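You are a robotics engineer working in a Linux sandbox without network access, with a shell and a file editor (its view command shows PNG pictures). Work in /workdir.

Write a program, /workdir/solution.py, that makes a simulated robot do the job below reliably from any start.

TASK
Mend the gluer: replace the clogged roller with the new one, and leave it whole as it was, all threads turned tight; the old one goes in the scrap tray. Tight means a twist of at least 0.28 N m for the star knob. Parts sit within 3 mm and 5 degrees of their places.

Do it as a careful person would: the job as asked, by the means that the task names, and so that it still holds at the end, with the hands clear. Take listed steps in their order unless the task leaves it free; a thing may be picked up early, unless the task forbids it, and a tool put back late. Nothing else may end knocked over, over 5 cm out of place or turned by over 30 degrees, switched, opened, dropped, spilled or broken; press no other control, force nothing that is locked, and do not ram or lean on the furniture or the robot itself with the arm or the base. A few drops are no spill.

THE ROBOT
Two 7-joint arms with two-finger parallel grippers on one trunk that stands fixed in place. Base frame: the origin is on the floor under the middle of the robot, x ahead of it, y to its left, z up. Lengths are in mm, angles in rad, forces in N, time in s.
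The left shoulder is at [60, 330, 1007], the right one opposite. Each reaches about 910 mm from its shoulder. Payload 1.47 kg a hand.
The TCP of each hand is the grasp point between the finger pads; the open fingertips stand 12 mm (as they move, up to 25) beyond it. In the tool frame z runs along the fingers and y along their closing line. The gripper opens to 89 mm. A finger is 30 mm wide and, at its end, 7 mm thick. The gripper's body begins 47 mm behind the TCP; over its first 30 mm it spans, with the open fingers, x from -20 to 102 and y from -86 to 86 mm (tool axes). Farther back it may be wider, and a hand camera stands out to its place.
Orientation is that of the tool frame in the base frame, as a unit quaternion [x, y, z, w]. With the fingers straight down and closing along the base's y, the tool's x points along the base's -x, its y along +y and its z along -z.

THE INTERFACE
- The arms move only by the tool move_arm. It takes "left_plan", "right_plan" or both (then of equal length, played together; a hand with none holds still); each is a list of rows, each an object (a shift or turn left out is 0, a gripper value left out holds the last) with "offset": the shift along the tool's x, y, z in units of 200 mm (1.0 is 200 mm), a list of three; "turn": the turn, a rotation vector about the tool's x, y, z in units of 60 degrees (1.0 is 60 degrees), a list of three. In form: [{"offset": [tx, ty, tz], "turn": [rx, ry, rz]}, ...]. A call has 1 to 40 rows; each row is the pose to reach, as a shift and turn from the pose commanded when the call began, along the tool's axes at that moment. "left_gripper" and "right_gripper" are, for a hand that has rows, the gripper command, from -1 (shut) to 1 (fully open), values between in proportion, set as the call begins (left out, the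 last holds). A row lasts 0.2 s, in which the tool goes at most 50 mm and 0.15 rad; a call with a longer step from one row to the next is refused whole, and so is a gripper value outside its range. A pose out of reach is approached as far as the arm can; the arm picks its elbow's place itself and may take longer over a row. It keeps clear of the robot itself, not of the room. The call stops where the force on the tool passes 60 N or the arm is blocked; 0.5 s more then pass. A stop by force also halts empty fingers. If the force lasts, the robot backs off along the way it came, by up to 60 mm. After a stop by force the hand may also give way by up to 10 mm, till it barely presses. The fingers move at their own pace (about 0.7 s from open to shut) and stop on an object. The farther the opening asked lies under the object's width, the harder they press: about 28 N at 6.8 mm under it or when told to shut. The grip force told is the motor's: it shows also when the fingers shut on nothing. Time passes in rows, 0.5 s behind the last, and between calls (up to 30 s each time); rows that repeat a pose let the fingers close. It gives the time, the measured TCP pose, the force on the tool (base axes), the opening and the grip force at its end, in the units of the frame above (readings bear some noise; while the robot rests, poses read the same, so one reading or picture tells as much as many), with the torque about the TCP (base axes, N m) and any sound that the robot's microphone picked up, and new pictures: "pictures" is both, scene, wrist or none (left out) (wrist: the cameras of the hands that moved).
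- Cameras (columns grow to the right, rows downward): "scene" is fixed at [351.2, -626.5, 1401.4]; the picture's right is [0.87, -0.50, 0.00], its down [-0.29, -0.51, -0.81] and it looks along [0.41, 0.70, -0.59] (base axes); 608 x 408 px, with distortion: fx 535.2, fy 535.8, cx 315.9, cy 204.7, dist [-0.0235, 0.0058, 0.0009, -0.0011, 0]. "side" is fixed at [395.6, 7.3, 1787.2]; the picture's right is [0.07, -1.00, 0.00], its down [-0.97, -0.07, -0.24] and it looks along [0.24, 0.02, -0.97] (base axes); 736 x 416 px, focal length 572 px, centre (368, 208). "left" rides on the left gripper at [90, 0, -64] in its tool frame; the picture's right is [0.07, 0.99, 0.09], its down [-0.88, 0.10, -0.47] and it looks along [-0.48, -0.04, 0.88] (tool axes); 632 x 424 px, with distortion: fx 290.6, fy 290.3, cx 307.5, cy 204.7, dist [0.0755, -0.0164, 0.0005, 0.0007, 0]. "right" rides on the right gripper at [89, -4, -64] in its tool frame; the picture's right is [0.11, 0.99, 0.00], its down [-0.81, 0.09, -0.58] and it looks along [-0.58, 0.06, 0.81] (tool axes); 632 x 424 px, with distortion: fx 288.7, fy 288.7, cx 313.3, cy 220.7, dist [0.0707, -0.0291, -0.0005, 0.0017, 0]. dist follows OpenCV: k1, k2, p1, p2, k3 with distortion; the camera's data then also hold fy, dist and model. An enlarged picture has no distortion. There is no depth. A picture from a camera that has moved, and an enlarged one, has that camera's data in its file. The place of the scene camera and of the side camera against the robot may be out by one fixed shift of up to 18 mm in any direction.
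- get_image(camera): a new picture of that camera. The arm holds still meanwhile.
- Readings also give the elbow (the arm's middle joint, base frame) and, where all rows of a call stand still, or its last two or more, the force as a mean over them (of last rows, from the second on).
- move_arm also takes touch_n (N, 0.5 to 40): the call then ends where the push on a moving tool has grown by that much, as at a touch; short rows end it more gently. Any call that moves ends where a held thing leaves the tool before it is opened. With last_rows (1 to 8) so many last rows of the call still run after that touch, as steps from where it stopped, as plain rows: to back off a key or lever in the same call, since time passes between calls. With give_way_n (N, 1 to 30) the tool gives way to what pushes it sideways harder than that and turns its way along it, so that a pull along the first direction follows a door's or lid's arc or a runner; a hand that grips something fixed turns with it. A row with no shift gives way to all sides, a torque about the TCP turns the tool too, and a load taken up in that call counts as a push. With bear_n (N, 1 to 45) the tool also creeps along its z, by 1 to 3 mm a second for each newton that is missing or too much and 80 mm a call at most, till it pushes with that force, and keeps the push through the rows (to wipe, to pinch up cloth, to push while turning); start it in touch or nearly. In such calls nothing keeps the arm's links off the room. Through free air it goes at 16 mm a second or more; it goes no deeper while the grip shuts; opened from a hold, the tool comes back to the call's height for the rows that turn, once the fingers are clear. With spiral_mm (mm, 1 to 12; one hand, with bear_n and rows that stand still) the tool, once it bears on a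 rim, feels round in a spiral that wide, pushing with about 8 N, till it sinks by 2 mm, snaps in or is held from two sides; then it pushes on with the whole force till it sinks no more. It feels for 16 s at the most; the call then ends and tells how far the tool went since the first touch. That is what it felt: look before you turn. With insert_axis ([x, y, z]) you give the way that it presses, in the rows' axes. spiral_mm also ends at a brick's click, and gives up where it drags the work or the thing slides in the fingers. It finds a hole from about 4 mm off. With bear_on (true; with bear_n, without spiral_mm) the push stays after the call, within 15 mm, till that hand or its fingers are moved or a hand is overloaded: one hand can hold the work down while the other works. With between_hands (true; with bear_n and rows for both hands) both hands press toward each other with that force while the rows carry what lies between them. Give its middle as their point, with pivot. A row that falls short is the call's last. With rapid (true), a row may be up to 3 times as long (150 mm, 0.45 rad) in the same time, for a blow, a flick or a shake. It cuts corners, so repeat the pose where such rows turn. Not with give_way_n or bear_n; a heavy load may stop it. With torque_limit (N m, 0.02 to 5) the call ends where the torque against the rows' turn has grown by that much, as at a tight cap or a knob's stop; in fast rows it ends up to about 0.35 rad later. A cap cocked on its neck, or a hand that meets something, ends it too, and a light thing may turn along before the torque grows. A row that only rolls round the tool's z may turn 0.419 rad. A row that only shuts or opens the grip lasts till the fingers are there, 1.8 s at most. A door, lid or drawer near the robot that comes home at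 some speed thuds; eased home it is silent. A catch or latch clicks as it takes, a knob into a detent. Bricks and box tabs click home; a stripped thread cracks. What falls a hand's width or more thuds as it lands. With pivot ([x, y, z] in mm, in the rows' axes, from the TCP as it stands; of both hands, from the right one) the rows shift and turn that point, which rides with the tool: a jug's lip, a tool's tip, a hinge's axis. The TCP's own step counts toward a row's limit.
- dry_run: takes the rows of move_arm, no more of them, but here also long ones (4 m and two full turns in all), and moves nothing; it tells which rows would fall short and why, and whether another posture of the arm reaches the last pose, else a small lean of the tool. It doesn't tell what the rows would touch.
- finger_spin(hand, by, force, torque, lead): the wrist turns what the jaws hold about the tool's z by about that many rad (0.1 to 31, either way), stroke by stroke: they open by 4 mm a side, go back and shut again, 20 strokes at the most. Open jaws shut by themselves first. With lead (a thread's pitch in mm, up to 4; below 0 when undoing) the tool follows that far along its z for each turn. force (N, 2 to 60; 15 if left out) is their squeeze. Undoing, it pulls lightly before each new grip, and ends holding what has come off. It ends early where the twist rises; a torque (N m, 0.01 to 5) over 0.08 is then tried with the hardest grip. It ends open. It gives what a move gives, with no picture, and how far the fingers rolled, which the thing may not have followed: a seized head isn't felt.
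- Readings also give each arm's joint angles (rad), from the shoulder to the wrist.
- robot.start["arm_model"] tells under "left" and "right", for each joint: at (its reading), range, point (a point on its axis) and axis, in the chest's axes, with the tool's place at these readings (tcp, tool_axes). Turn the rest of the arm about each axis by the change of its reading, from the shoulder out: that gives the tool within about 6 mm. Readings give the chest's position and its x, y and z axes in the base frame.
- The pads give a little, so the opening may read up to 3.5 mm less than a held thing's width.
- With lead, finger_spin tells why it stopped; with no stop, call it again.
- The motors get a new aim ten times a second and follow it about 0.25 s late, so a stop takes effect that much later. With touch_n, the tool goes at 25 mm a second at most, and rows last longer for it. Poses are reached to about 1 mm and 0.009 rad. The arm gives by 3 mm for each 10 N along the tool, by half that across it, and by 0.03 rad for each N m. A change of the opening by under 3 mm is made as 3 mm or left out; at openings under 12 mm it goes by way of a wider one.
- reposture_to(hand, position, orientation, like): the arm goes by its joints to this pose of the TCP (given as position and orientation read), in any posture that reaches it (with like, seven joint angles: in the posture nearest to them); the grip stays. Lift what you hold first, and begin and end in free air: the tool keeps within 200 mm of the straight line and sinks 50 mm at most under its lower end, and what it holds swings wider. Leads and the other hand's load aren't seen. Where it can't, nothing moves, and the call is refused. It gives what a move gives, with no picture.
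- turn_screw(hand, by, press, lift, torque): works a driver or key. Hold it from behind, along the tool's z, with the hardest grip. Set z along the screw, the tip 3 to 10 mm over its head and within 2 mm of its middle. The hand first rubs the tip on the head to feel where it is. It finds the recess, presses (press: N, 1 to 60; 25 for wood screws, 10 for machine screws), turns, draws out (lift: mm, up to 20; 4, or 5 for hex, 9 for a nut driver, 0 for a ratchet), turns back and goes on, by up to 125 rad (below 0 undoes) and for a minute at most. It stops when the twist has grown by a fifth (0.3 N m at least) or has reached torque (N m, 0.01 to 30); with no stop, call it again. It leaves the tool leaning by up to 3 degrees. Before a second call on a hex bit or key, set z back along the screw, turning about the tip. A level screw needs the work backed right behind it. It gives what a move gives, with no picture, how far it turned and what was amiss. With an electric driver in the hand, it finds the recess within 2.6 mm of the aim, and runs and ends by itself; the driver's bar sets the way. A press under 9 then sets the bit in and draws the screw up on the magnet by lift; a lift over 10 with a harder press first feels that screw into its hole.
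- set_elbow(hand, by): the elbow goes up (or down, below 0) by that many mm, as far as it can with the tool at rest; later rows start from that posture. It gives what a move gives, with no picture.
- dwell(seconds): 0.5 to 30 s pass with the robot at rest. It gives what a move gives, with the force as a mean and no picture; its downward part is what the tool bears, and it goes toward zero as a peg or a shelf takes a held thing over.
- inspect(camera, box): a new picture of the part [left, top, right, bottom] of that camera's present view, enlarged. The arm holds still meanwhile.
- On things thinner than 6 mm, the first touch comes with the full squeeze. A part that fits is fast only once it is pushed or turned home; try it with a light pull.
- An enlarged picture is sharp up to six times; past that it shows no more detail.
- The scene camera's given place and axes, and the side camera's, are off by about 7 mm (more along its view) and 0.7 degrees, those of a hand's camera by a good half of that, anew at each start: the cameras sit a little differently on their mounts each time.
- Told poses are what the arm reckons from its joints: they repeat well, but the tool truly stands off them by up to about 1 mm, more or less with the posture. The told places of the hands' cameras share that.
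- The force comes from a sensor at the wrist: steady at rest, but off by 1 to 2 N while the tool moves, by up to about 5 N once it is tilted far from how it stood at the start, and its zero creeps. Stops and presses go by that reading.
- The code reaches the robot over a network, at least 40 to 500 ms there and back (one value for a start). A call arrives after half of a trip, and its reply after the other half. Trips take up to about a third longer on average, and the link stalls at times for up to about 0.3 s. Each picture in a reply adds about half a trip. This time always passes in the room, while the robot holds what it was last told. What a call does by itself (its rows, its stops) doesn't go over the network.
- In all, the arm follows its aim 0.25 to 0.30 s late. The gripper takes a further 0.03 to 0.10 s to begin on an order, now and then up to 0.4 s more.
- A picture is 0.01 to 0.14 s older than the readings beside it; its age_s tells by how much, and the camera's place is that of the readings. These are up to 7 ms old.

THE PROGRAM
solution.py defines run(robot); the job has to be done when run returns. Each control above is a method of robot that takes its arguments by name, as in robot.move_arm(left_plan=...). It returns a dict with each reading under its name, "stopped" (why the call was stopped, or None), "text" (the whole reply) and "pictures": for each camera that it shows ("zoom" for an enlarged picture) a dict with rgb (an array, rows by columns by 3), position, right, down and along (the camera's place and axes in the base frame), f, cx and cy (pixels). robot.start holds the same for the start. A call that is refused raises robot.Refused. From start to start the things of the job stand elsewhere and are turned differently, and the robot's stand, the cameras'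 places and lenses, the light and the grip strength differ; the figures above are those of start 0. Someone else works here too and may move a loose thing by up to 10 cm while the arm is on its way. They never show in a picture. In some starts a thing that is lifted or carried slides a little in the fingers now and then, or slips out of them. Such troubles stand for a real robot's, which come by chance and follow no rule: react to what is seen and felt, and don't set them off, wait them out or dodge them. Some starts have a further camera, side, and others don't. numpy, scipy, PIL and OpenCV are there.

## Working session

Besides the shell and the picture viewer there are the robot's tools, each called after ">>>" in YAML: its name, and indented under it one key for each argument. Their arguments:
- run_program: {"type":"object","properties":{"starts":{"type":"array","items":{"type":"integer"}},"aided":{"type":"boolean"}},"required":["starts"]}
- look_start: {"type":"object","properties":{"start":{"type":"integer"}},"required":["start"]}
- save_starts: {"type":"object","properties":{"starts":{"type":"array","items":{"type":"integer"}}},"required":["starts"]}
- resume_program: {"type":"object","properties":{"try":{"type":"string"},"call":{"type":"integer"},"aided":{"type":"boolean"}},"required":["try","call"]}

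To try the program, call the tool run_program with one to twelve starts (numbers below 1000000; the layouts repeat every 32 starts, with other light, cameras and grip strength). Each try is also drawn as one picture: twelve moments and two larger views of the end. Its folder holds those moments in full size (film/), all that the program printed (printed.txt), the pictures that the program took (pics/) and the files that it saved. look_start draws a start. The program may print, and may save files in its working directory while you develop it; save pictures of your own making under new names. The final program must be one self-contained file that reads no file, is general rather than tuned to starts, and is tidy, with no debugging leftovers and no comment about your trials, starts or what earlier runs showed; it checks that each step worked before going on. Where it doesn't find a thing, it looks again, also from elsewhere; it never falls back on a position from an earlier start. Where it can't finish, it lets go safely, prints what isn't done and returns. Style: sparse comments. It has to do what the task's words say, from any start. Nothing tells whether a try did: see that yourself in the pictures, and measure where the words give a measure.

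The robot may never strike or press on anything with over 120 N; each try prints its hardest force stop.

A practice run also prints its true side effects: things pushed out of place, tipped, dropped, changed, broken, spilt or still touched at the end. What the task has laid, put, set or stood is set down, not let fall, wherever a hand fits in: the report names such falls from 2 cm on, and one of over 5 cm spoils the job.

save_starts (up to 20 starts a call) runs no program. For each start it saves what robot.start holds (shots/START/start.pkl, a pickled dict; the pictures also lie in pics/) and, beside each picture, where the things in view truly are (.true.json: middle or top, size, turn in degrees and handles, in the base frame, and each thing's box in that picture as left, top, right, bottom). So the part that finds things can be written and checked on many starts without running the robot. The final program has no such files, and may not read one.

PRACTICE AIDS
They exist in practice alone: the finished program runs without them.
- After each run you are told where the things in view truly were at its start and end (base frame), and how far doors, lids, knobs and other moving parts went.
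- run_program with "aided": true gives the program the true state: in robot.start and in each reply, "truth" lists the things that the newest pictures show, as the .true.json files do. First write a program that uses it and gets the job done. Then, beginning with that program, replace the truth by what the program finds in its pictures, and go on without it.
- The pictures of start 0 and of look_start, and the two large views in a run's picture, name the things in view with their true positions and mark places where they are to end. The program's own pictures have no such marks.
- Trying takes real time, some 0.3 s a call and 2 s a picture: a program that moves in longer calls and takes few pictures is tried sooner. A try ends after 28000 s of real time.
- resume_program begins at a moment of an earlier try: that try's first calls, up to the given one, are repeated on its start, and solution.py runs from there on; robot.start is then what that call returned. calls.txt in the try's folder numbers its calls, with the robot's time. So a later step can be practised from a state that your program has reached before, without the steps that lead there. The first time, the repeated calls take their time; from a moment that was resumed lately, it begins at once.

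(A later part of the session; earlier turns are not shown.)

```bash
cd /workdir && cat src/d_view.py src/e_find.py
```

```text
# ---------------------------------------------------------------- pictures and model fitting

class View:
    """A picture with its camera. `fix` corrects the camera's given place; `masks` hide parts of it."""

    def __init__(self, picture, fix=None, masks=()):
        self.rgb = np.asarray(picture["rgb"], np.float32)
        self.given = pose(picture["position"], np.c_[picture["right"], picture["down"], picture["along"]])
        self.fix = np.eye(4) if fix is None else fix
        self.focal = vec(picture["f"], picture.get("fy", picture["f"]))
        self.centre = vec(picture["cx"], picture["cy"])
        self.dist = np.asarray(picture.get("dist", np.zeros(5)), float)
        self.masks = list(masks)
        self.size = vec(*self.rgb.shape[1::-1])

    @property
    def camera(self):
        return self.given @ self.fix

    def project(self, points, camera=None):
        c = apply(inv(self.camera if camera is None else camera), points)
        z = np.maximum(c[..., 2], 1e-3)
        x, y = c[..., 0] / z, c[..., 1] / z
        k1, k2, p1, p2, k3 = self.dist
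        r = np.minimum(x * x + y * y, 2.5)
        g = 1 + r * (k1 + r * (k2 + r * k3))
        xy = np.stack([x * g + 2 * p1 * x * y + p2 * (r + 2 * x * x), y * g + p1 * (r + 2 * y * y) + 2 * p2 * x * y], -1)
        return xy * self.focal + self.centre

    def inside(self, uv, margin=0):
        return ((uv >= margin) & (uv <= self.size - 1 - margin)).all(-1)

    def sees(self, points, parts=(), margin=2):
        seen = self.inside(self.project(points), margin)
        for shape, T in [*self.masks, *parts]:
            if seen.any():
                seen[seen] = ~shape.hides(T, points[seen], self.camera[:3, 3])
        return seen

    def sample(self, uv, image=None):
        image = self.rgb if image is None else image
        grid = np.clip(uv, -9, 9999).astype(np.float32).reshape(len(uv), -1, 2)
        out = cv2.remap(image, grid, None, cv2.INTER_LINEAR, borderMode=cv2.BORDER_REPLICATE)
        return out.reshape(uv.shape[:-1] + image.shape[2:])


def contour(view, shape, T, parts):
    """The visible silhouette of a shape: points in its own frame, pixels, outward normals, colours."""
    core, along, n1, n2 = (shape.edges[:, i:i + 3] for i in (0, 3, 6, 9))
    sight = core - apply(inv(T), view.camera[:3, 3])
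    out = unit(np.cross(along, sight))
    out *= np.sign((out * (n1 + n2)).sum(1))[:, None]
    points = core + out * shape.edges[:, 12:13]
    keep = (sight * n1).sum(1) * (sight * n2).sum(1) < 0
    keep[keep] = view.sees(apply(T, points[keep] + 0.3 * out[keep]), parts, 4)
    points, along, out = points[keep], along[keep], out[keep]
    uv = view.project(apply(T, points))
    normal = unit(view.project(apply(T, points + 0.1 * along)) - uv)[:, ::-1] * (1, -1)
    normal *= np.sign((normal * (view.project(apply(T, points + 0.1 * out)) - uv)).sum(1))[:, None]
    return points, uv, normal, shape.edges[keep, 13].astype(int)


CONTRAST = np.array([[1, -1, 0], [-1, 1, 0], [-1, 0, 1], [0, 0, 0]], float)


def find_edges(view, uv, normal, colours, reach):
    """Along each normal, the offset of the best edge within reach, and its strength."""
    steps = np.arange(-reach - 2, reach + 2.1, 0.5)
    across = normal[:, ::-1] * (1, -1)
    line = uv[:, None] + steps[None, :, None] * normal[:, None]
    profile = sum(view.sample(line + k * across[:, None]) for k in (-1.2, 0, 1.2)) / 3
    drop = profile[:, :-4] + profile[:, 1:-3] - profile[:, 3:-1] - profile[:, 4:]
    strength = np.where((colours == ANY)[:, None], np.linalg.norm(drop, axis=2) * 0.5,
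                        (drop * CONTRAST[colours][:, None]).sum(2)) / 2
    steps = steps[2:-2]
    left, mid, right = strength[:, :-2], strength[:, 1:-1], strength[:, 2:]
    merit = np.where((mid >= left) & (mid > right) & (mid > 0), np.sqrt(abs(mid)), 0)
    merit = merit * np.exp(-0.5 * (steps[1:-1] / reach) ** 2)
    i, k = np.arange(len(uv)), merit.argmax(1)
    a, b, c = left[i, k], mid[i, k], right[i, k]
    offset = steps[1:-1][k] + 0.25 * (a - c) / np.minimum(a - 2 * b + c, -1e-6)
    found = merit[i, k] > 0
    return np.where(found, offset, 0), np.where(found, b, 0)


def fit(views, place, spread, reaches=(14, 9, 6, 4, 3, 2.5, 2.5), others=(), calibrate=False, start=None):
    """Fits the parts `place(x)` to the edges in the views; `spread` is how far each x is expected from 0.

    Returns x and the share of the silhouette that was found. With `calibrate` the camera's fix is fitted too.
    """
    n = len(spread)
    spread = np.r_[spread, 0.3, [5, 5, 5, 0.6, 0.6, 0.6] if calibrate else []]
    x = np.zeros(len(spread))
    if start is not None:
        x[:n] = start
    fix, share = views[0].fix, 0.0

    def errors(x):
        poses = [T for _, T in place(x[:n])]
        lens = fix @ nudge(x[n + 1:]) if calibrate else None
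        return np.concatenate([
            ((v.project(apply(poses[i], p), v.given @ lens if calibrate else None) - goal) * normal).sum(1) + x[n]
            for v, i, p, goal, normal, _ in matches])

    for reach in reaches:
        parts, matches = place(x[:n]), []
        for view in views:
            for i, (shape, T) in enumerate(parts):
                points, uv, normal, colours = contour(view, shape, T, [*parts, *others])
                if len(points):
                    offset, strength = find_edges(view, uv, normal, colours, reach)
                    matches.append((view, i, points, uv + offset[:, None] * normal, normal, strength))
        if sum(len(m[2]) for m in matches) < 12:
            return x[:n], 0.0
        strength = np.concatenate([m[5] for m in matches])
        trust = np.clip((strength - 3) / 12, 0, 1)
        e = errors(x)
        J = np.array([(errors(x + 0.01 * d) - e) / 0.01 for d in np.eye(len(x))]).T
        step = np.zeros(len(x))
        for scale in (0.6, 0.4, 0.25, 0.2, 0.2):
            scale *= reach
            w = trust / (1 + ((e + J @ step) / scale) ** 2) ** 2 / (scale + 0.5) ** 2
            step = -np.linalg.solve(J.T @ (J * w[:, None]) + np.diag(spread ** -2.0), J.T @ (w * e) + x / spread ** 2)
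        x = x + step
        share = float(np.mean((abs(e + J @ step) < 1.0) & (strength > 6)))
        if calibrate:
            for view in views:
                view.fix = fix @ nudge(x[n + 1:])
    return x[:n], share


# ---------------------------------------------------------------- finding things

def overhead(view, centre, radius, cell):
    """The picture laid out on the level square round `centre`: points, colours, and which are in sight."""
    steps = np.arange(-radius, radius + 0.1, cell)
    points = centre + np.stack([*np.meshgrid(steps, steps), np.zeros((len(steps),) * 2)], -1)
    seen = view.sees(points.reshape(-1, 3)).reshape(points.shape[:2])
    return points, view.sample(view.project(points), cv2.GaussianBlur(view.rgb, (0, 0), 1)) + 4, seen


def stencil(plan, yaw, cell):
    size = np.linalg.norm(plan, axis=1).max()
    half = int(1.3 * size / cell) + 2
    inside = np.zeros((2 * half + 1,) * 2, np.uint8)
    corners = plan @ turn(yaw * EZ)[:2, :2].T / cell + half
    cv2.fillPoly(inside, [np.round(corners * 16).astype(np.int32)], 1, shift=4)
    gap = cv2.distanceTransform(1 - inside, cv2.DIST_L2, 3) * cell
    ring = (gap > 2) & (gap < 0.3 * size + 2)
    return (inside / inside.sum() - ring / ring.sum()).astype(np.float32)


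def candidates(view, part, centre, radius, count=3, cell=2.5):
    """The likeliest poses of a part that lies level at the height of `centre`, with their scores."""
    size = np.linalg.norm(part.plan, axis=1).max()
    points, rgb, seen = overhead(view, centre, radius + 1.3 * size, cell)
    if seen.sum() < 100:
        return []
    light = rgb[seen][rgb[seen][:, 1] >= np.median(rgb[seen][:, 1])]
    tone = np.clip(part.tone(*np.moveaxis(rgb / np.median(light, axis=0), -1, 0)), 0, 1) * seen
    yaws = np.arange(0, part.period, 10)
    scores = np.array([cv2.filter2D(tone.astype(np.float32), -1, stencil(part.plan, yaw, cell)) for yaw in yaws])
    best = scores.max(0) * (np.linalg.norm(points - centre, axis=2) <= radius)
    found = []
    while len(found) < count and best.max() > 0.2:
        i = np.unravel_index(best.argmax(), best.shape)
        found.append((float(best[i]), flat(points[i], yaws[scores[:, i[0], i[1]].argmax()])))
        best[np.linalg.norm(points - points[i], axis=2) < 0.7 * size] = 0
    return found


def refine(views, part, guess, spread=(8, 8, 6, 1, 1, 8), reaches=(12, 8, 5, 4, 3, 2.5), others=()):
    x, share = fit(views, lambda x: [(part.shape, guess @ nudge(x))], spread, reaches, others)
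    return guess @ nudge(x), share


def teeth(views, T):
    """How ribbed the pictures are where a roller at this pose has its gear."""
    ribs = [0.0]
    for view in views:
        eye = apply(inv(T), view.camera[:3, 3])
        a = math.atan2(eye[2], eye[0]) + np.radians(np.arange(-60, 61, 3))
        rim = apply(T, np.array([np.c_[17.5 * np.cos(a), 0 * a + y, 17.5 * np.sin(a)] for y in (-72, -70, -68)]))
        if view.sees(rim[1], [(NEW.shape, T)]).mean() > 0.7:
            light = np.log(view.sample(view.project(rim)).mean((0, 2)) + 20)
            ribs.append(np.median(abs(light[3:] - light[:-3])))
    return max(ribs)


def find(views, part, centre, radius, others=(), spread=(8, 8, 6, 1, 1, 8)):
    """The best-fitting pose of a part near `centre`, and how well it fits."""
    guesses = sorted((c for view in views for c in candidates(view, part, centre, radius)), key=lambda c: -c[0])
    turns = {KNOB: (0, 20, 40), OLD: (0, 180), NEW: (0, 180)}.get(part, (0,))
    best = None, 0.0
    for score, guess in guesses[:4]:
        for yaw in turns:
            T, share = refine(views, part, guess @ flat((0, 0, 0), yaw), spread, others=others)
            if share > best[1]:
                best = T, share
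        if best[1] > 0.75:
            break
    return best


def gluer_parts(G):
    return [(YOKE.shape, G), (FRAME, G)]


def gluer_clutter(G):
    return [(OLD.shape, G @ ROLLER_SEAT), (Shape().rod(23, -14, 18), G @ KNOB_SEAT)]


def find_gluer(view, centre):
    """The pose of the assembled gluer in one view, tried over a range of heights, and how well it fits."""
    guesses = [c for dz in range(-90, 91, 30) for c in candidates(view, YOKE, centre + dz * EZ, 330, 1, 4)]
    best = None, 0.0
    for score, G in sorted(guesses, key=lambda c: -c[0])[:4]:
        for reaches in ((14, 10, 7), (6, 4, 3, 2.5)):
            x, share = fit([view], lambda x: gluer_parts(G @ flat(x[:3], x[3])), (25, 25, 25, 10), reaches,
                           gluer_clutter(G))
            G = G @ flat(x[:3], x[3])
        if share > best[1]:
            best = G, share
    return best


def chroma(rgb):
    return np.log(rgb[..., [0, 2]] / rgb[..., 1:2])


def bench_chroma(views, G):
    rim = Shape().outline(rectangle(-94, 85, -176, 111), 0, BENCH, ANY, faces=(1,), uprights=False).edges[:, :3]
    rim, parts = apply(G, rim), gluer_parts(G) + gluer_clutter(G)
    return np.median(np.concatenate([chroma(v.sample(v.project(rim)) + 4)[v.sees(rim, parts)] for v in views]), axis=0)


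class Bench:
    """A map of where the bench was bare when last seen."""
    CELL = 5

    def __init__(self, G):
        x, y = np.meshgrid(np.arange(-250, 400, self.CELL), np.arange(-850, 850, self.CELL))
        self.points = apply(G, np.stack([x, y, np.full(x.shape, BENCH)], -1))
        self.by_gluer = (x > -105) & (x < 110) & (y > -210) & (y < 145)
        self.in_line = (x > -75) & (x < 110)
        self.bare, self.votes = np.zeros(x.shape, bool), np.zeros(x.shape, int)

    def update(self, view, colour):
        eye = view.camera[:3, 3] - self.points
        seen = eye[..., 2] > 0.45 * np.linalg.norm(eye, axis=2)
        seen[seen] = view.sees(self.points[seen], margin=6)
        rgb = cv2.GaussianBlur(view.rgb, (0, 0), 1.5) + 4
        tint = cv2.GaussianBlur(chroma(rgb), (0, 0), 1.5)
        change = cv2.morphologyEx(np.dstack([np.log(rgb[..., 1]), tint]), cv2.MORPH_GRADIENT, np.ones((5, 5)))
        plain = (change < (0.16, 0.035, 0.05)).all(2) & (rgb[..., 1] > 45)
        plain &= np.linalg.norm(tint - colour, axis=2) < np.where(rgb.max(2) > 245, 0.25, 0.11)
        bare = view.sample(view.project(self.points), plain.astype(np.float32)) > 0.5
        self.votes[seen] = np.clip(self.votes + 2 * bare - 1, -1, 2)[seen]
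        self.bare[seen] = (bare & (self.votes > 0))[seen]

    def room(self):
        """For each cell of the bench, the distance to the nearest thing, edge or place not yet seen."""
        taken = np.pad(~self.bare, 1, constant_values=True).astype(np.uint8)
        _, labels, stats, _ = cv2.connectedComponentsWithStats(taken)
        taken[stats[labels, cv2.CC_STAT_AREA] <= 4] = 0
        room = cv2.distanceTransform(1 - taken, cv2.DIST_L2, 5)[1:-1, 1:-1] * self.CELL
        _, labels = cv2.connectedComponents((room > 9).astype(np.uint8))
        return room * (np.isin(labels, labels[self.by_gluer]) & (labels > 0))
```

```bash
cd /workdir && cat src/f_arm.py
```

```text
# ---------------------------------------------------------------- the arms

DOWN = pose(R=np.diag([-1.0, 1.0, -1.0]))
WIDEST = 88.8


class Arm:
    """One arm. `aim` follows the commanded pose, from which the robot counts its rows."""

    def __init__(self, robot, side):
        self.robot, self.side = robot, side
        self.sign = 1 if side == "left" else -1
        self.shoulder = vec(*robot.start["chest position"]) + (60, 330 * self.sign, 0)
        self.fix, self.gluer, self.bench_colour = np.eye(4), None, None
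        self.load, self.hold = None, None
        self.read(robot.start)
        self.aim = self.pose

    def read(self, reply):
        own = {key[len(self.side) + 1:]: value for key, value in reply.items() if key.startswith(self.side + "_")}
        self.pose = pose(own["position"], Rotation.from_quat(own["orientation"]).as_matrix())
        self.force = vec(*own.get("mean force", own["ft_force"]))
        self.torque = vec(*own["wrist_torque"])
        self.width, self.stopped = own["width"], reply.get("stopped")
        return reply

    def azimuth(self, point):
        return heading(point - self.shoulder)

    def split(self, T):
        """Position, lean and yaw; the yaw is counted within the wrist's own range."""
        lean = unit(np.cross(-EZ, T[:3, 2])) * between(-EZ, T[:3, 2])
        yaw, azimuth = heading(-turn(-lean) @ T[:3, 0]), self.azimuth(T[:3, 3])
        return np.r_[T[:3, 3], lean, azimuth + self.sign * (self.sign * (yaw - azimuth) % 360)]

    def roll(self, T):
        return abs(self.split(T)[6] - self.azimuth(T[:3, 3]))

    def winding(self, T):
        return abs(self.roll(T) - self.roll(self.aim))

    def stretch(self, T):
        """The distance from the shoulder to the wrist with the tool at this pose."""
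        d = self.shoulder - T[:3, 3] + 247 * T[:3, 2]
        along = d @ T[:3, 2]
        return math.hypot(norm(d - along * T[:3, 2]) - 76, along)

    def reaches(self, T):
        if not 280 < self.stretch(T) < 630 or self.stretch(self.overhead(T)) > 642:
            return False
        return 22 < self.roll(T) < 338

    def overhead(self, T):
        """The same pose, raised to where the hand and its load clear the things on the bench."""
        _, aside, height = apply(inv(self.gluer), T[:3, 3])
        return shifted(T, max(0, np.interp(aside * self.sign, (220, 320), (85, 35)) - height) * EZ)

    def vantage(self, point, roll, distance, lean=0, aside=0):
        """A pose from which the camera looks at a point."""
        azimuth = self.azimuth(point)
        for extra in range(0, 60, 2):
            T = tilt(ray(azimuth + aside - 90), lean) @ tilt(ray(azimuth - 90), extra)
            T = shifted(T @ tilt(EZ, azimuth + self.sign * roll) @ DOWN @ pose(-distance * EZ), point)
            if self.stretch(T) < 620:
                break
        return T

    def play(self, poses, opening=None, **options):
        steps = [inv(self.aim) @ T for T in poses]
        options[self.side + "_plan"] = [
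            {"offset": (T[:3, 3] / 200).tolist(), "turn": (rotvec(T[:3, :3]) / 60).tolist()} for T in steps]
        if opening is not None:
            options[self.side + "_gripper"] = float(np.clip(opening / WIDEST * 2 - 1, -1, 1))
        reply = self.read(self.robot.move_arm(**options))
        self.aim = self.pose if self.stopped else poses[-1]
        if self.load:
            self.load.pose = self.pose @ self.hold
            if self.width < self.load.width - 9:
                part, self.load, self.aim = self.load, None, self.pose
                raise Slipped(f"the {part.name} slipped out of the fingers")
        return reply

    def path(self, goal, step, turn_step=7.0):
        a, b = self.split(self.aim), self.split(goal)
        count = math.ceil(max(norm((b - a)[:3]) / step, (norm((b - a)[3:6]) + abs((b - a)[6])) / turn_step, 1))
        return [pose(x[:3], turn(x[3:6]) @ turn(x[6] * EZ)) @ DOWN for x in np.linspace(a, b, count + 1)[1:]]

    def move(self, goal, opening=None, step=40.0):
        """Moves through free air."""
        poses = self.path(goal, min(step, 30) if self.load else step)
        for i in range(0, len(poses), 24):
            self.play(poses[i:i + 24], opening)
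            if self.stopped:
                raise Trouble(f"the {self.side} arm was stopped on its way ({self.stopped})")
        drift = inv(self.aim) @ self.pose
        self.aim = self.aim @ nudge(np.r_[drift[:3, 3], rotvec(drift[:3, :3])] * (0.5 if self.off(goal) < 3 else 1))

    def travel(self, goal, opening=None):
        if norm((goal - self.aim)[:2, 3]) > 30 or abs(self.split(goal)[6] - self.split(self.aim)[6]) > 20:
            for stop in (self.overhead(self.aim), self.overhead(goal)):
                if norm(stop - self.aim) > 4 and norm(stop - goal) > 4:
                    self.move(stop)
        self.move(goal, opening)

    def settle(self, goal):
        for _ in range(4):
            self.move(goal)
            if self.off(goal) < 0.6:
                return
        if self.off(goal) > 2.5:
            raise Trouble(f"the {self.side} arm does not reach its pose")

    def off(self, goal):
        error = inv(goal) @ self.pose
        return max(norm(error[:3, 3]), norm(rotvec(error[:3, :3])))

    def lower(self, goal, touch, step=1.5):
        """Goes down to a pose or to the first touch; tells by how much it stays above the pose."""
        poses = self.path(goal, step)
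        for i in range(0, len(poses), 40):
            self.play(poses[i:i + 40], touch_n=touch)
            if self.stopped:
                break
        return self.pose[2, 3] - goal[2, 3]

    def rise(self, by, opening=None):
        self.move(shifted(self.aim, by * EZ), opening, step=12)

    def still(self, rows=3, **options):
        return self.play([self.aim] * rows, **options)

    def shut(self):
        self.still(4, opening=0)

    def release(self, opening):
        self.load = None
        self.still(opening=opening)

    def look(self):
        picture = self.still(1, pictures="wrist")["pictures"][self.side]
        return View(picture, self.fix, [(fingers(self.width), self.pose)])

    def unfold(self, goal):
        """Goes to a pose in the elbow-up posture that leaves all joints room."""
        self.read(self.robot.reposture_to(
            hand=self.side, position=goal[:3, 3].tolist(), like=[0.2, 0.1, 0, 1.7, 0, 1.5, -2.7],
            orientation=Rotation.from_matrix(goal[:3, :3]).as_quat().tolist()))
        self.aim = self.pose

    def retire(self):
        self.travel(flat(self.shoulder + (400, 120 * self.sign, 20), 90 * self.sign) @ DOWN)
```

```bash
cd /workdir && cat src/g_job.py
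```

```text
# ---------------------------------------------------------------- grasps

def by_size(limit, step):
    return sorted(range(-limit, limit + 1, step), key=abs)


def grip(part, yaw, lean):
    """The tool's pose in the part's frame, leaning about the closing line so that the pads stay flat."""
    if part is KNOB:
        point, beyond = vec(0, 0, 7), 11
    elif part is YOKE:
        point, beyond = STUD + (15 * abs(math.sin(math.radians(lean))) - 5) * EZ, 0
    else:
        point, beyond = vec(0, 0, 0), 9
    return flat(point, yaw) @ tilt(EY, lean) @ DOWN @ pose((beyond - fingertip(part.width)) * EZ)


def stance(arm, part, T, grasp, most=12):
    """The tool's pose for a part at T. A roller is rolled about its axis as far as the reach needs it."""
    tools = [T @ tilt(EY, roll) @ grasp for roll in (by_size(most, 2) if part in (OLD, NEW) else (0,))]
    return next((tool for tool in tools if arm.reaches(tool)), min(tools, key=arm.stretch))


def strain(arm, tool):
    """Leaning, a low camera, a camera toward the back of the bench and a wound-up wrist all count against a pose."""
    camera = tool[:3, 0]
    return (between(tool[:3, 2], -EZ) + 30 * max(0, -camera[2]) + 3 * (camera @ arm.gluer[:3, 0])
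            + max(0, abs(arm.roll(tool) - 180) - 130) / 5)


def best_grasp(arm, part, T, goals=(), shun=()):
    """The easiest tool pose that takes a part at T and can bring it to the goals, or None."""
    options = []
    for spin, yaw in [(spin, 0) for spin in range(0, 360, 60)] if part is KNOB else [(0, 90), (0, -90)]:
        for lean in by_size(30, 2):
            grasp = grip(part, yaw, lean)
            tools = [stance(arm, part, T @ tilt(EZ, spin), grasp, 26)] + [stance(arm, part, G, grasp) for G in goals]
            if all(arm.reaches(tool) for tool in tools):
                cost = sum(strain(arm, tool) for tool in tools) + 25 * sum(tools[0][:3, 0] @ x > 0.9 for x in shun)
                options.append((cost, tools[0]))
    return min(options, key=lambda option: option[0])[1] if options else None


def levelled(T):
    """A roller's pose with its z axis turned up."""
    x = unit(np.cross(T[:3, 1], EZ))
    return pose(T[:3, 3], np.c_[x, T[:3, 1], np.cross(x, T[:3, 1])])


def apart(A, B, part):
    """How far two poses of a part lie apart, in mm or degrees, whichever is more."""
    d = inv(A) @ B
    if part in (OLD, NEW):
        return max(norm(d[:3, 3]), between(d[:3, 1], EY))
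    return max(norm(d[:3, 3]), between(d[:3, 2], EZ), abs(wrap(heading(d[:3, 0]), part.period)))


# ---------------------------------------------------------------- the job

SURE = 0.58
TRIALS = [(0, 0), (0, 1), (0, -1), (1, 0), (-1, 0), (0, 0), (0, 2), (0, -2), (1, 1), (-1, -1), (1, -1), (-1, 1)]
TWIST, LEAST_TWIST = 0.5, 0.34


class Job:
    def __init__(self, robot):
        self.left, self.right = self.arms = Arm(robot, "left"), Arm(robot, "right")
        self.main = self.bench = self.thread_end = self.yoke_seat = self.idle_force = self.idle_torque = None
        for part in (YOKE, KNOB, OLD, NEW, TRAY):
            part.pose = None

    # ------------------------------------------------------------ looking

    def find_gluer(self):
        for arm in self.arms:
            arm.unfold(flat(arm.shoulder + (440, -80 * arm.sign, 23), 10 * arm.sign) @ DOWN)
        for ahead, aside in ((440, -80), (420, -200), (480, 60), (340, -140)):
            for arm in self.arms:
                home = arm.aim
                arm.move(flat(arm.shoulder + (ahead, aside * arm.sign, 23), 10 * arm.sign) @ DOWN)
                G, share = find_gluer(arm.look(), arm.pose[:3, 3] + (140, -100 * arm.sign, -210))
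                arm.move(home)
                if share > 0.7:
                    return G
        raise Trouble("the gluer is not in sight")

    def calibrate(self, arm):
        """Measures the gluer and the place of this arm's camera together, from several sides."""
        views = []
        for shift in (0, 25):
            for roll, distance, lean, aside in ((30, 130, 25, 0), (100, 110, 0, 0), (170, 140, 15, -90),
                                                (240, 120, 0, 0), (305, 120, 15, 90)):
                arm.travel(arm.vantage(arm.gluer[:3, 3], roll + shift, distance, lean, aside * arm.sign), WIDEST)
                views.append(arm.look())
            for lens in (False, True, True):
                G = arm.gluer
                x, share = fit(views, lambda x: gluer_parts(G @ flat(x[:3], x[3])), (10, 10, 10, 5),
                               others=gluer_clutter(G), calibrate=lens)
                arm.gluer, arm.fix = G @ flat(x[:3], x[3]), views[0].fix
            if share > 0.7:
                arm.bench_colour = bench_chroma(views, arm.gluer)
                return views
        raise Trouble("the gluer could not be measured")

    def prepare(self):
        G = self.find_gluer()
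        self.bench = Bench(G)
        self.main = min(self.arms, key=lambda arm: norm(apply(G, STUD) - arm.shoulder))
        for arm in self.arms:
            arm.gluer = G
        for arm in sorted(self.arms, key=lambda arm: arm is self.main):
            self.use(arm)
            views = self.calibrate(arm)
        G = self.main.gluer
        KNOB.pose, share = max((refine(views, KNOB, G @ KNOB_SEAT @ tilt(EZ, yaw), (1, 1, 3, 0.1, 0.1, 15))
                                for yaw in (0, 20, 40)), key=lambda result: result[1])
        if share < SURE:
            raise Trouble("the knob is not on its stud")
        self.scan(self.main)

    def use(self, arm):
        other = self.right if arm is self.left else self.left
        if other.sign * (other.pose[1, 3] - other.shoulder[1]) < 100:
            other.retire()
        return arm

    def look(self, arm):
        view = arm.look()
        mapped = copy.copy(view)
        if arm.load:
            mapped.masks = view.masks + [(arm.load.envelope, arm.load.pose)]
        self.bench.update(mapped, arm.bench_colour)
        return view

    def scan(self, arm):
        """Looks over the bench on this arm's side."""
        for aside, roll in ((260, 110), (520, 130), (520, 50)):
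            point = apply(arm.gluer, (0, aside * arm.sign, BENCH))
            arm.travel(arm.vantage(point, roll, 250))
            self.look(arm)

    def surroundings(self, arm, part):
        return [(FRAME, arm.gluer)] + ([(arm.load.envelope, arm.load.pose)] if arm.load not in (None, part) else [])

    def spot(self, arm, part, views, radius):
        """Updates a part's pose from these views; tells whether it was seen."""
        others = self.surroundings(arm, part)
        turns = (0, 180) if part in (OLD, NEW) else (0,)
        results = [refine(views, part, part.pose @ tilt(EZ, yaw), others=others) for yaw in turns]
        if max(share for _, share in results) < 0.75:
            centre = part.pose[:3, 3]
            for z in {round(centre[2]), round(arm.gluer[2, 3] + BENCH + part.rest + 3)}:
                results.append(find(views, part, np.r_[centre[:2], z], radius, others))
        T, share = max(results, key=lambda result: result[1])
        if share > SURE:
            part.pose = levelled(T) if part in (OLD, NEW) else T
        return share > SURE

    def search(self, arm, part):
        """Looks for a part from above, first where it should be and then round about."""
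        last = part.pose[:3, 3].copy()
        for dx, dy in ((0, 0), (0, 150), (0, -150), (-80, 300), (-80, -300)):
            point = np.r_[last[:2] + (dx, dy), arm.gluer[2, 3] + BENCH]
            views = []
            for roll in (50, 140):
                vantage = arm.vantage(point, roll, 220)
                if between(vantage[:3, 2], -EZ) < 45:
                    arm.travel(vantage, None if arm.load else WIDEST)
                    views.append(self.look(arm))
            if views and self.spot(arm, part, views, 200 + math.hypot(dx, dy)):
                return
        raise Trouble(f"the {part.name} is not in sight")

    def inspect_hold(self, arm):
        """Measures how the part sits in the fingers."""
        view, part = self.look(arm), arm.load
        for reaches in ((6, 4, 3, 2.5), (25, 16, 10, 6, 4, 3, 2.5)):
            x, share = fit([view], lambda x: [(part.shape, arm.pose @ nudge(x) @ arm.hold)],
                           (3, 0.6, 3, 1, 5, 1), reaches)
            if share > SURE:
                arm.hold = nudge(x) @ arm.hold
                break
        part.pose = arm.pose @ arm.hold
        return share > SURE

    # ------------------------------------------------------------ taking and setting down

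    def close_on(self, arm, part):
        arm.shut()
        if abs(arm.width - part.width) > 3.5:
            arm.release(part.width + 20)
            arm.rise(50)
            return False
        arm.load, arm.hold = part, inv(arm.pose) @ part.pose
        return True

    def pick(self, arm, part, goals=()):
        """Takes a loose part in a grasp that can bring it to the goals, if there is one. Tells where it lay."""
        dodge, shun = 0.0, []
        for _ in range(12):
            tool = best_grasp(arm, part, part.pose, goals, shun)
            tool = best_grasp(arm, part, part.pose, (), shun) if tool is None else tool
            if tool is None:
                raise Trouble(f"the {part.name} is out of reach")
            planned, grasp = part.pose, inv(part.pose) @ tool @ pose(dodge * EY)
            arm.travel(shifted(planned @ grasp, 55 * EZ), part.width + 16)
            if not self.spot(arm, part, [self.look(arm)], 130):
                self.search(arm, part)
            if apart(planned, part.pose, part) > 5 or arm.off(shifted(planned @ grasp, 55 * EZ)) > 10:
                dodge = 0.0
                continue
            planned, tool = part.pose, part.pose @ grasp
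            arm.move(shifted(tool, 38 * EZ))
            before = arm.torque
            if arm.lower(tool, 4, 2.5) > 3:
                side = (arm.torque - before) @ tool[:3, 0]
                dodge += 2.5 * np.sign(side)
                arm.rise(30)
                continue
            if self.spot(arm, part, [self.look(arm)], 40) and apart(planned, part.pose, part) < 8:
                lay = part.pose
                if self.close_on(arm, part):
                    arm.rise(45)
                    self.inspect_hold(arm)
                    return lay
            else:
                arm.rise(50)
        raise Trouble(f"the {part.name} could not be taken")

    def free_places(self, arm, part, grasp, margin=0):
        """Poses on bare bench where this grasp can set the part down, the best first."""
        points, room = self.bench.points, self.bench.room()
        for other in (KNOB, YOKE):
            if other is not part and other.pose is not None:
                room = np.minimum(room, np.linalg.norm(points[..., :2] - other.pose[:2, 3], axis=2) - other.radius)
        spare = np.where(self.bench.in_line, room - part.radius, 0)[::3, ::3]
        points = points[::3, ::3][spare > margin] + part.rest * EZ
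        cost = np.linalg.norm(points - arm.gluer[:3, 3], axis=1) / 6 - np.minimum(spare[spare > margin], 35)
        for point in points[np.argsort(cost)]:
            places = [T for T in (flat(point, yaw) for yaw in range(0, 360, 15)) if arm.reaches(T @ grasp)]
            yield from sorted(places, key=lambda T: strain(arm, T @ grasp) + arm.winding(T @ grasp) / 20)

    def set_down(self, arm, tool):
        """Lowers the load till it touches and lets go, unless it touches at the wrong height."""
        part = arm.load
        arm.move(shifted(tool, 45 * EZ))
        if arm.lower(shifted(tool, 7 * EZ), 4, 4) < 2:
            gap = arm.lower(shifted(tool, -8 * EZ), 3, 1) - 8
            if arm.stopped and abs(gap) < 7:
                arm.release(part.width + 16)
                arm.rise(55)
                return True
        arm.rise(45)
        return False

    def grasp_of(self, arm):
        """The tool's pose in the frame of its load, as that frame is turned for `grip`."""
        grasp = inv(arm.hold)
        if arm.load in (OLD, NEW):
            grasp = tilt(EY, math.degrees(math.atan2(-grasp[0, 2], grasp[2, 2])) + 180) @ grasp
        elif arm.load is KNOB:
            grasp = tilt(EZ, -60 * round((heading(grasp[:3, 1]) - 90) / 60)) @ grasp
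        return grasp

    def park(self, arm, *wishes):
        """Sets the load down on bare bench, at a place that meets the first wish that can be met."""
        part = arm.load
        for _ in range(5):
            places = list(self.free_places(arm, part, self.grasp_of(arm)))
            place = next((T for wish in (*wishes, lambda T: True) for T in places if wish(T)), None)
            if place is None:
                self.scan(arm)
                continue
            arm.travel(arm.overhead(place @ self.grasp_of(arm)))
            self.inspect_hold(arm)
            here = np.linalg.norm(self.bench.points[..., :2] - place[:2, 3], axis=2) < self.bench.CELL
            if self.bench.room()[here].max() > part.radius - 10 and self.set_down(arm, place @ self.grasp_of(arm)):
                return
            self.bench.bare[np.linalg.norm(self.bench.points[..., :2] - place[:2, 3], axis=2) < 20] = False
        raise Trouble(f"there is no free place for the {part.name}")

    def persist(self, arm, part, action):
        """Runs an action with a part, and after a slip finds the part and runs it again."""
        for _ in range(5):
            try:
                return action()
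            except Slipped:
                arm.move(arm.overhead(arm.aim), part.width + 20)
                self.search(arm, part)
        raise Trouble(f"the {part.name} keeps slipping")

    def insert(self, arm, seat, clear, touch):
        """Lowers the load into its seat; where it stops short, tries again a little to one side."""
        part = arm.load
        for offset in TRIALS:
            target = seat @ pose(1.3 * vec(*offset, 0))
            arm.travel(shifted(stance(arm, part, target, self.grasp_of(arm)), clear * EZ))
            self.inspect_hold(arm)
            tool = stance(arm, part, target, self.grasp_of(arm))
            arm.settle(shifted(tool, clear * EZ))
            if arm.lower(shifted(tool, -4 * EZ), touch) < 4 + 2.5:
                arm.release(part.width + 14)
                arm.rise(55)
                return
            arm.rise(tool[2, 3] + clear - arm.pose[2, 3])
        raise Trouble(f"the {part.name} does not go into its seat")

    def is_seated(self, arm, part, seat):
        part.pose = seat
        return self.spot(arm, part, [self.look(arm)], 60) and apart(part.pose, seat, part) < 3

    # ------------------------------------------------------------ the knob on its thread

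    def stroke_ends(self, centre):
        middle = self.main.azimuth(centre) + 180
        return [flat(centre, middle + end) for end in (-60, 60)]

    def knob_grasp(self):
        """The grasp with the least lean that keeps a whole stroke in reach."""
        for lean in range(0, 31, 2):
            if all(self.main.reaches(end @ grip(KNOB, 0, lean)) for end in self.stroke_ends(KNOB.pose[:3, 3])):
                return grip(KNOB, 0, lean)
        raise Trouble("the knob is out of reach")

    def grip_knob(self, way, grasp):
        """Grips the knob on two flats near the start of a stroke; tells how far it can be turned from there."""
        arm = self.main
        for _ in range(3):
            start = self.stroke_ends(KNOB.pose[:3, 3])[way < 0]
            lost = (way * heading((inv(start) @ KNOB.pose)[:3, 0]) + 10) % 60 - 10
            tool = start @ tilt(EZ, way * lost) @ grasp
            if norm(tool[:3, 3] - arm.pose[:3, 3]) > 15:
                arm.travel(shifted(tool, 40 * EZ), 60)
                arm.lower(tool, 4, 2.5)
            else:
                arm.move(tool)
            self.idle_force, self.idle_torque = arm.force[2], arm.torque[2]
            arm.shut()
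            if abs(arm.width - KNOB.width) < 2:
                return way * (120 - lost)
            arm.release(60)
            arm.rise(55)
            self.spot(arm, KNOB, [self.look(arm)], 20)
        raise Trouble("the knob could not be gripped")

    def turn_knob(self, by, step, **options):
        """Turns the gripped knob along its thread, and learns from the arm's give where the stud is."""
        arm, centre, yaw = self.main, KNOB.pose[:3, 3].copy(), heading(KNOB.pose[:3, 0])
        before, angles = arm.pose, np.linspace(0, by, min(38, math.ceil(abs(by) / step)) + 1)[1:]
        arm.play([flat(centre + a / 360 * PITCH * EZ, a) @ pose(-centre) @ arm.aim for a in [*angles, by, by]], **options)
        turned = heading((arm.pose @ inv(before))[:3, 0])
        if abs(turned) > 80:
            R = turn(turned * EZ)[:2, :2]
            pivot = np.linalg.solve(np.eye(2) - R, arm.pose[:2, 3] - R @ before[:2, 3])
            centre[:2] += np.clip(0.7 * (pivot - centre[:2]), -1, 1)
        KNOB.pose = flat(centre + turned / 360 * PITCH * EZ, yaw + turned)

    def knob_is_free(self):
        arm = self.main
        height, aim = arm.pose[2, 3], arm.aim
        arm.play([shifted(aim, dz * EZ) for dz in (2.5, 5, 5, 5)])
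        return arm.pose[2, 3] - height > 1.5 and arm.force[2] > self.idle_force - 2.5

    def unscrew(self):
        arm, grasp = self.main, self.knob_grasp()
        for _ in range(36):
            self.turn_knob(self.grip_knob(1, grasp), 7.5, torque_limit=1.5)
            tool = arm.pose
            if not arm.stopped and self.knob_is_free():
                arm.load, arm.hold = KNOB, inv(tool) @ KNOB.pose
                self.thread_end = KNOB.pose[:3, 3]
                self.inspect_hold(arm)
                self.thread_end = self.thread_end + np.clip((tool @ arm.hold)[:3, 3] - self.thread_end, -1.5, 1.5)
                return arm.rise(35)
            arm.release(60)
        raise Trouble("the knob does not come off")

    def start_thread(self):
        """Sets the knob on the stud and turns it till it holds against a light pull."""
        arm = self.main
        for offset in TRIALS:
            place = self.stroke_ends(self.thread_end + 1.5 * vec(*offset, 0))[1]
            arm.travel(shifted(place @ self.grasp_of(arm), 12 * EZ))
            self.inspect_hold(arm)
            tool = place @ self.grasp_of(arm)
            arm.settle(shifted(tool, 8 * EZ))
            self.idle_force = arm.force[2]
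            if arm.lower(shifted(tool, -5 * EZ), 3, 0.8) < 5 + 4:
                self.turn_knob(-120, 5, torque_limit=0.25)
                engaged = KNOB.pose
                if not self.knob_is_free():
                    arm.release(60)
                    KNOB.pose = engaged
                    return
            arm.rise(12)
        raise Trouble("the knob does not take the thread")

    def twist(self):
        arm = self.main
        return arm.torque[2] - self.idle_torque + np.cross(arm.pose[:3, 3] - KNOB.pose[:3, 3], arm.force)[2] / 1000

    def snug(self):
        """Turns on in small steps till the twist is reached or the jaws give; tells the highest twist."""
        most = 0.0
        for step in range(30):
            self.turn_knob(-1.2, 1.2)
            most = max(most, self.twist())
            if most >= TWIST or self.main.width > KNOB.width + 1.5 or (step >= 10 and most < 0.1):
                break
        return most

    def tighten(self):
        arm, grasp = self.main, self.knob_grasp()
        seat = (arm.gluer @ KNOB_SEAT)[2, 3]
        for _ in range(36):
            self.turn_knob(self.grip_knob(-1, grasp), 7.5 if KNOB.pose[2, 3] > seat + 3 else 3, torque_limit=0.2)
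            twist = self.snug() if arm.stopped else 0.0
            arm.release(60)
            if twist >= LEAST_TWIST:
                arm.rise(55)
                return twist
        raise Trouble("the knob does not get tight")

    # ------------------------------------------------------------ the steps

    def knob_off(self):
        arm = self.main
        yoke_tool = best_grasp(arm, YOKE, arm.gluer)
        if yoke_tool is None:
            raise Trouble("the yoke is out of reach")

        def leaves_room(margin):
            places = self.free_places(arm, YOKE, inv(arm.gluer) @ yoke_tool, margin)
            points = np.array([T[:3, 3] for T in places]).reshape(-1, 3)
            return lambda T: (np.linalg.norm(points - T[:3, 3], axis=1) > KNOB.radius + YOKE.radius + 5).any()

        def action():
            if self.thread_end is None:
                self.unscrew()
            else:
                self.pick(arm, KNOB)
            self.park(arm, leaves_room(20), leaves_room(8), leaves_room(0))

        self.persist(arm, KNOB, action)

    def yoke_off(self):
        arm, YOKE.pose = self.main, self.main.gluer

        def action():
            lay = self.pick(arm, YOKE)
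            if self.yoke_seat is None:
                self.yoke_seat = flat(lay[:3, 3], heading(lay[:3, 0])) if apart(lay, arm.gluer, YOKE) < 4 else arm.gluer
            self.park(arm)

        self.persist(arm, YOKE, action)

    def tray_place(self, arm):
        """Where in the tray the held roller goes, and the tool's pose for that."""
        floor = np.r_[TRAY.pose[:2, 3], arm.gluer[2, 3] + BENCH + 4 + OLD.rest]
        yaws = [heading(TRAY.pose[:3, 1]) + end + skew for end in (0, 180) for skew in (0, -15, 15)]
        tools = [stance(arm, OLD, flat(floor, yaw), self.grasp_of(arm), 20) for yaw in yaws]
        return min(tools, key=lambda tool: strain(arm, tool) + 100 * (not arm.reaches(tool))
                   + 30 * abs(tool[:3, 1] @ TRAY.pose[:3, 0]) + arm.winding(tool) / 20)

    def lay_in_tray(self, arm):
        for _ in range(6):
            planned = TRAY.pose
            arm.travel(arm.overhead(self.tray_place(arm)))
            self.inspect_hold(arm)
            if not self.spot(arm, TRAY, [self.look(arm)], 130):
                self.search(arm, TRAY)
            if apart(planned, TRAY.pose, TRAY) < 10 and self.set_down(arm, self.tray_place(arm)):
                return
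        raise Trouble("the clogged roller could not be laid in the tray")

    def is_in_tray(self, arm):
        self.search(arm, TRAY)
        self.search(arm, OLD)
        ends = apply(inv(TRAY.pose) @ OLD.pose, [(0, -70, 0), (0, 62, 0)])
        return bool((abs(ends) < (100, 65, 25)).all())

    def scrap_old_roller(self):
        arm = self.use(self.left)
        OLD.pose = arm.gluer @ ROLLER_SEAT
        TRAY.pose = arm.gluer @ pose((20, 270, BENCH + TRAY.rest))
        self.search(arm, TRAY)

        def action():
            for _ in range(3):
                self.pick(arm, OLD)
                self.lay_in_tray(arm)
                if self.is_in_tray(arm):
                    return
            raise Trouble("the clogged roller does not stay in the tray")

        self.persist(arm, OLD, action)

    def put_back(self, arm, part, seat, clear, touch):
        """Takes a part, by way of the bench if it needs another grasp, and seats it."""
        for _ in range(4):
            self.pick(arm, part, [seat])
            if arm.stretch(stance(arm, part, seat, self.grasp_of(arm))) > 636:
                self.park(arm, lambda T: best_grasp(arm, part, T, [seat]) is not None)
                continue
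            self.insert(arm, seat, clear, touch)
            if self.is_seated(arm, part, seat):
                return
        raise Trouble(f"the {part.name} does not sit right")

    def fit_new_roller(self):
        arm = self.use(self.right)
        NEW.pose = arm.gluer @ pose((20, -300, BENCH + 30))
        self.search(arm, NEW)
        self.persist(arm, NEW, lambda: self.put_back(arm, NEW, arm.gluer @ ROLLER_SEAT, 30, 4))

    def yoke_on(self):
        arm = self.use(self.main)
        self.persist(arm, YOKE, lambda: self.put_back(arm, YOKE, self.yoke_seat, 33, 7))

    def knob_on(self):
        arm = self.main

        def action():
            self.pick(arm, KNOB, self.stroke_ends(self.thread_end))
            self.start_thread()

        self.persist(arm, KNOB, action)
        print(f"The knob is tight at {self.tighten():.2f} N m.")

    def check(self):
        arm, G = self.main, self.main.gluer
        views = []
        for roll in (120, 240):
            arm.travel(arm.vantage(G[:3, 3], roll, 120), WIDEST)
            views.append(arm.look())
        seats = {YOKE: G, NEW: G @ ROLLER_SEAT, KNOB: flat(apply(G, KNOB_SEAT[:3, 3]), heading(KNOB.pose[:3, 0]))}
        for part, seat in seats.items():
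            others = [(FRAME, G)] + [(p.shape, T) for p, T in seats.items() if p is not part]
            T, share = refine(views, part, seat, others=others)
            if share < SURE or norm((T - seat)[:3, 3]) > 3:
                raise Trouble(f"the {part.name} does not sit in its place")

    def withdraw(self):
        """Sets down whatever is still held and takes both hands away."""
        for arm in sorted(self.arms, key=lambda arm: arm.load is None):
            for action in (lambda: arm.load and self.park(arm), lambda: arm.release(max(60, arm.width)),
                           lambda: arm.gluer is None or arm.retire()):
                try:
                    action()
                except (Trouble, arm.robot.Refused) as trouble:
                    print(f"While withdrawing: {trouble}.")


def run(robot):
    job = Job(robot)
    steps = [("find and measure the gluer", job.prepare), ("take the knob off", job.knob_off),
             ("take the yoke off", job.yoke_off), ("scrap the clogged roller", job.scrap_old_roller),
             ("fit the new roller", job.fit_new_roller), ("put the yoke back", job.yoke_on),
             ("turn the knob tight", job.knob_on), ("check the gluer", job.check)]
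    try:
        while steps:
            steps[0][1]()
            steps.pop(0)
        print("The gluer is mended.")
    except (Trouble, robot.Refused) as trouble:
        print(f"Stopped: {trouble}. Not done: {', '.join(name for name, _ in steps)}.")
    job.withdraw()
```

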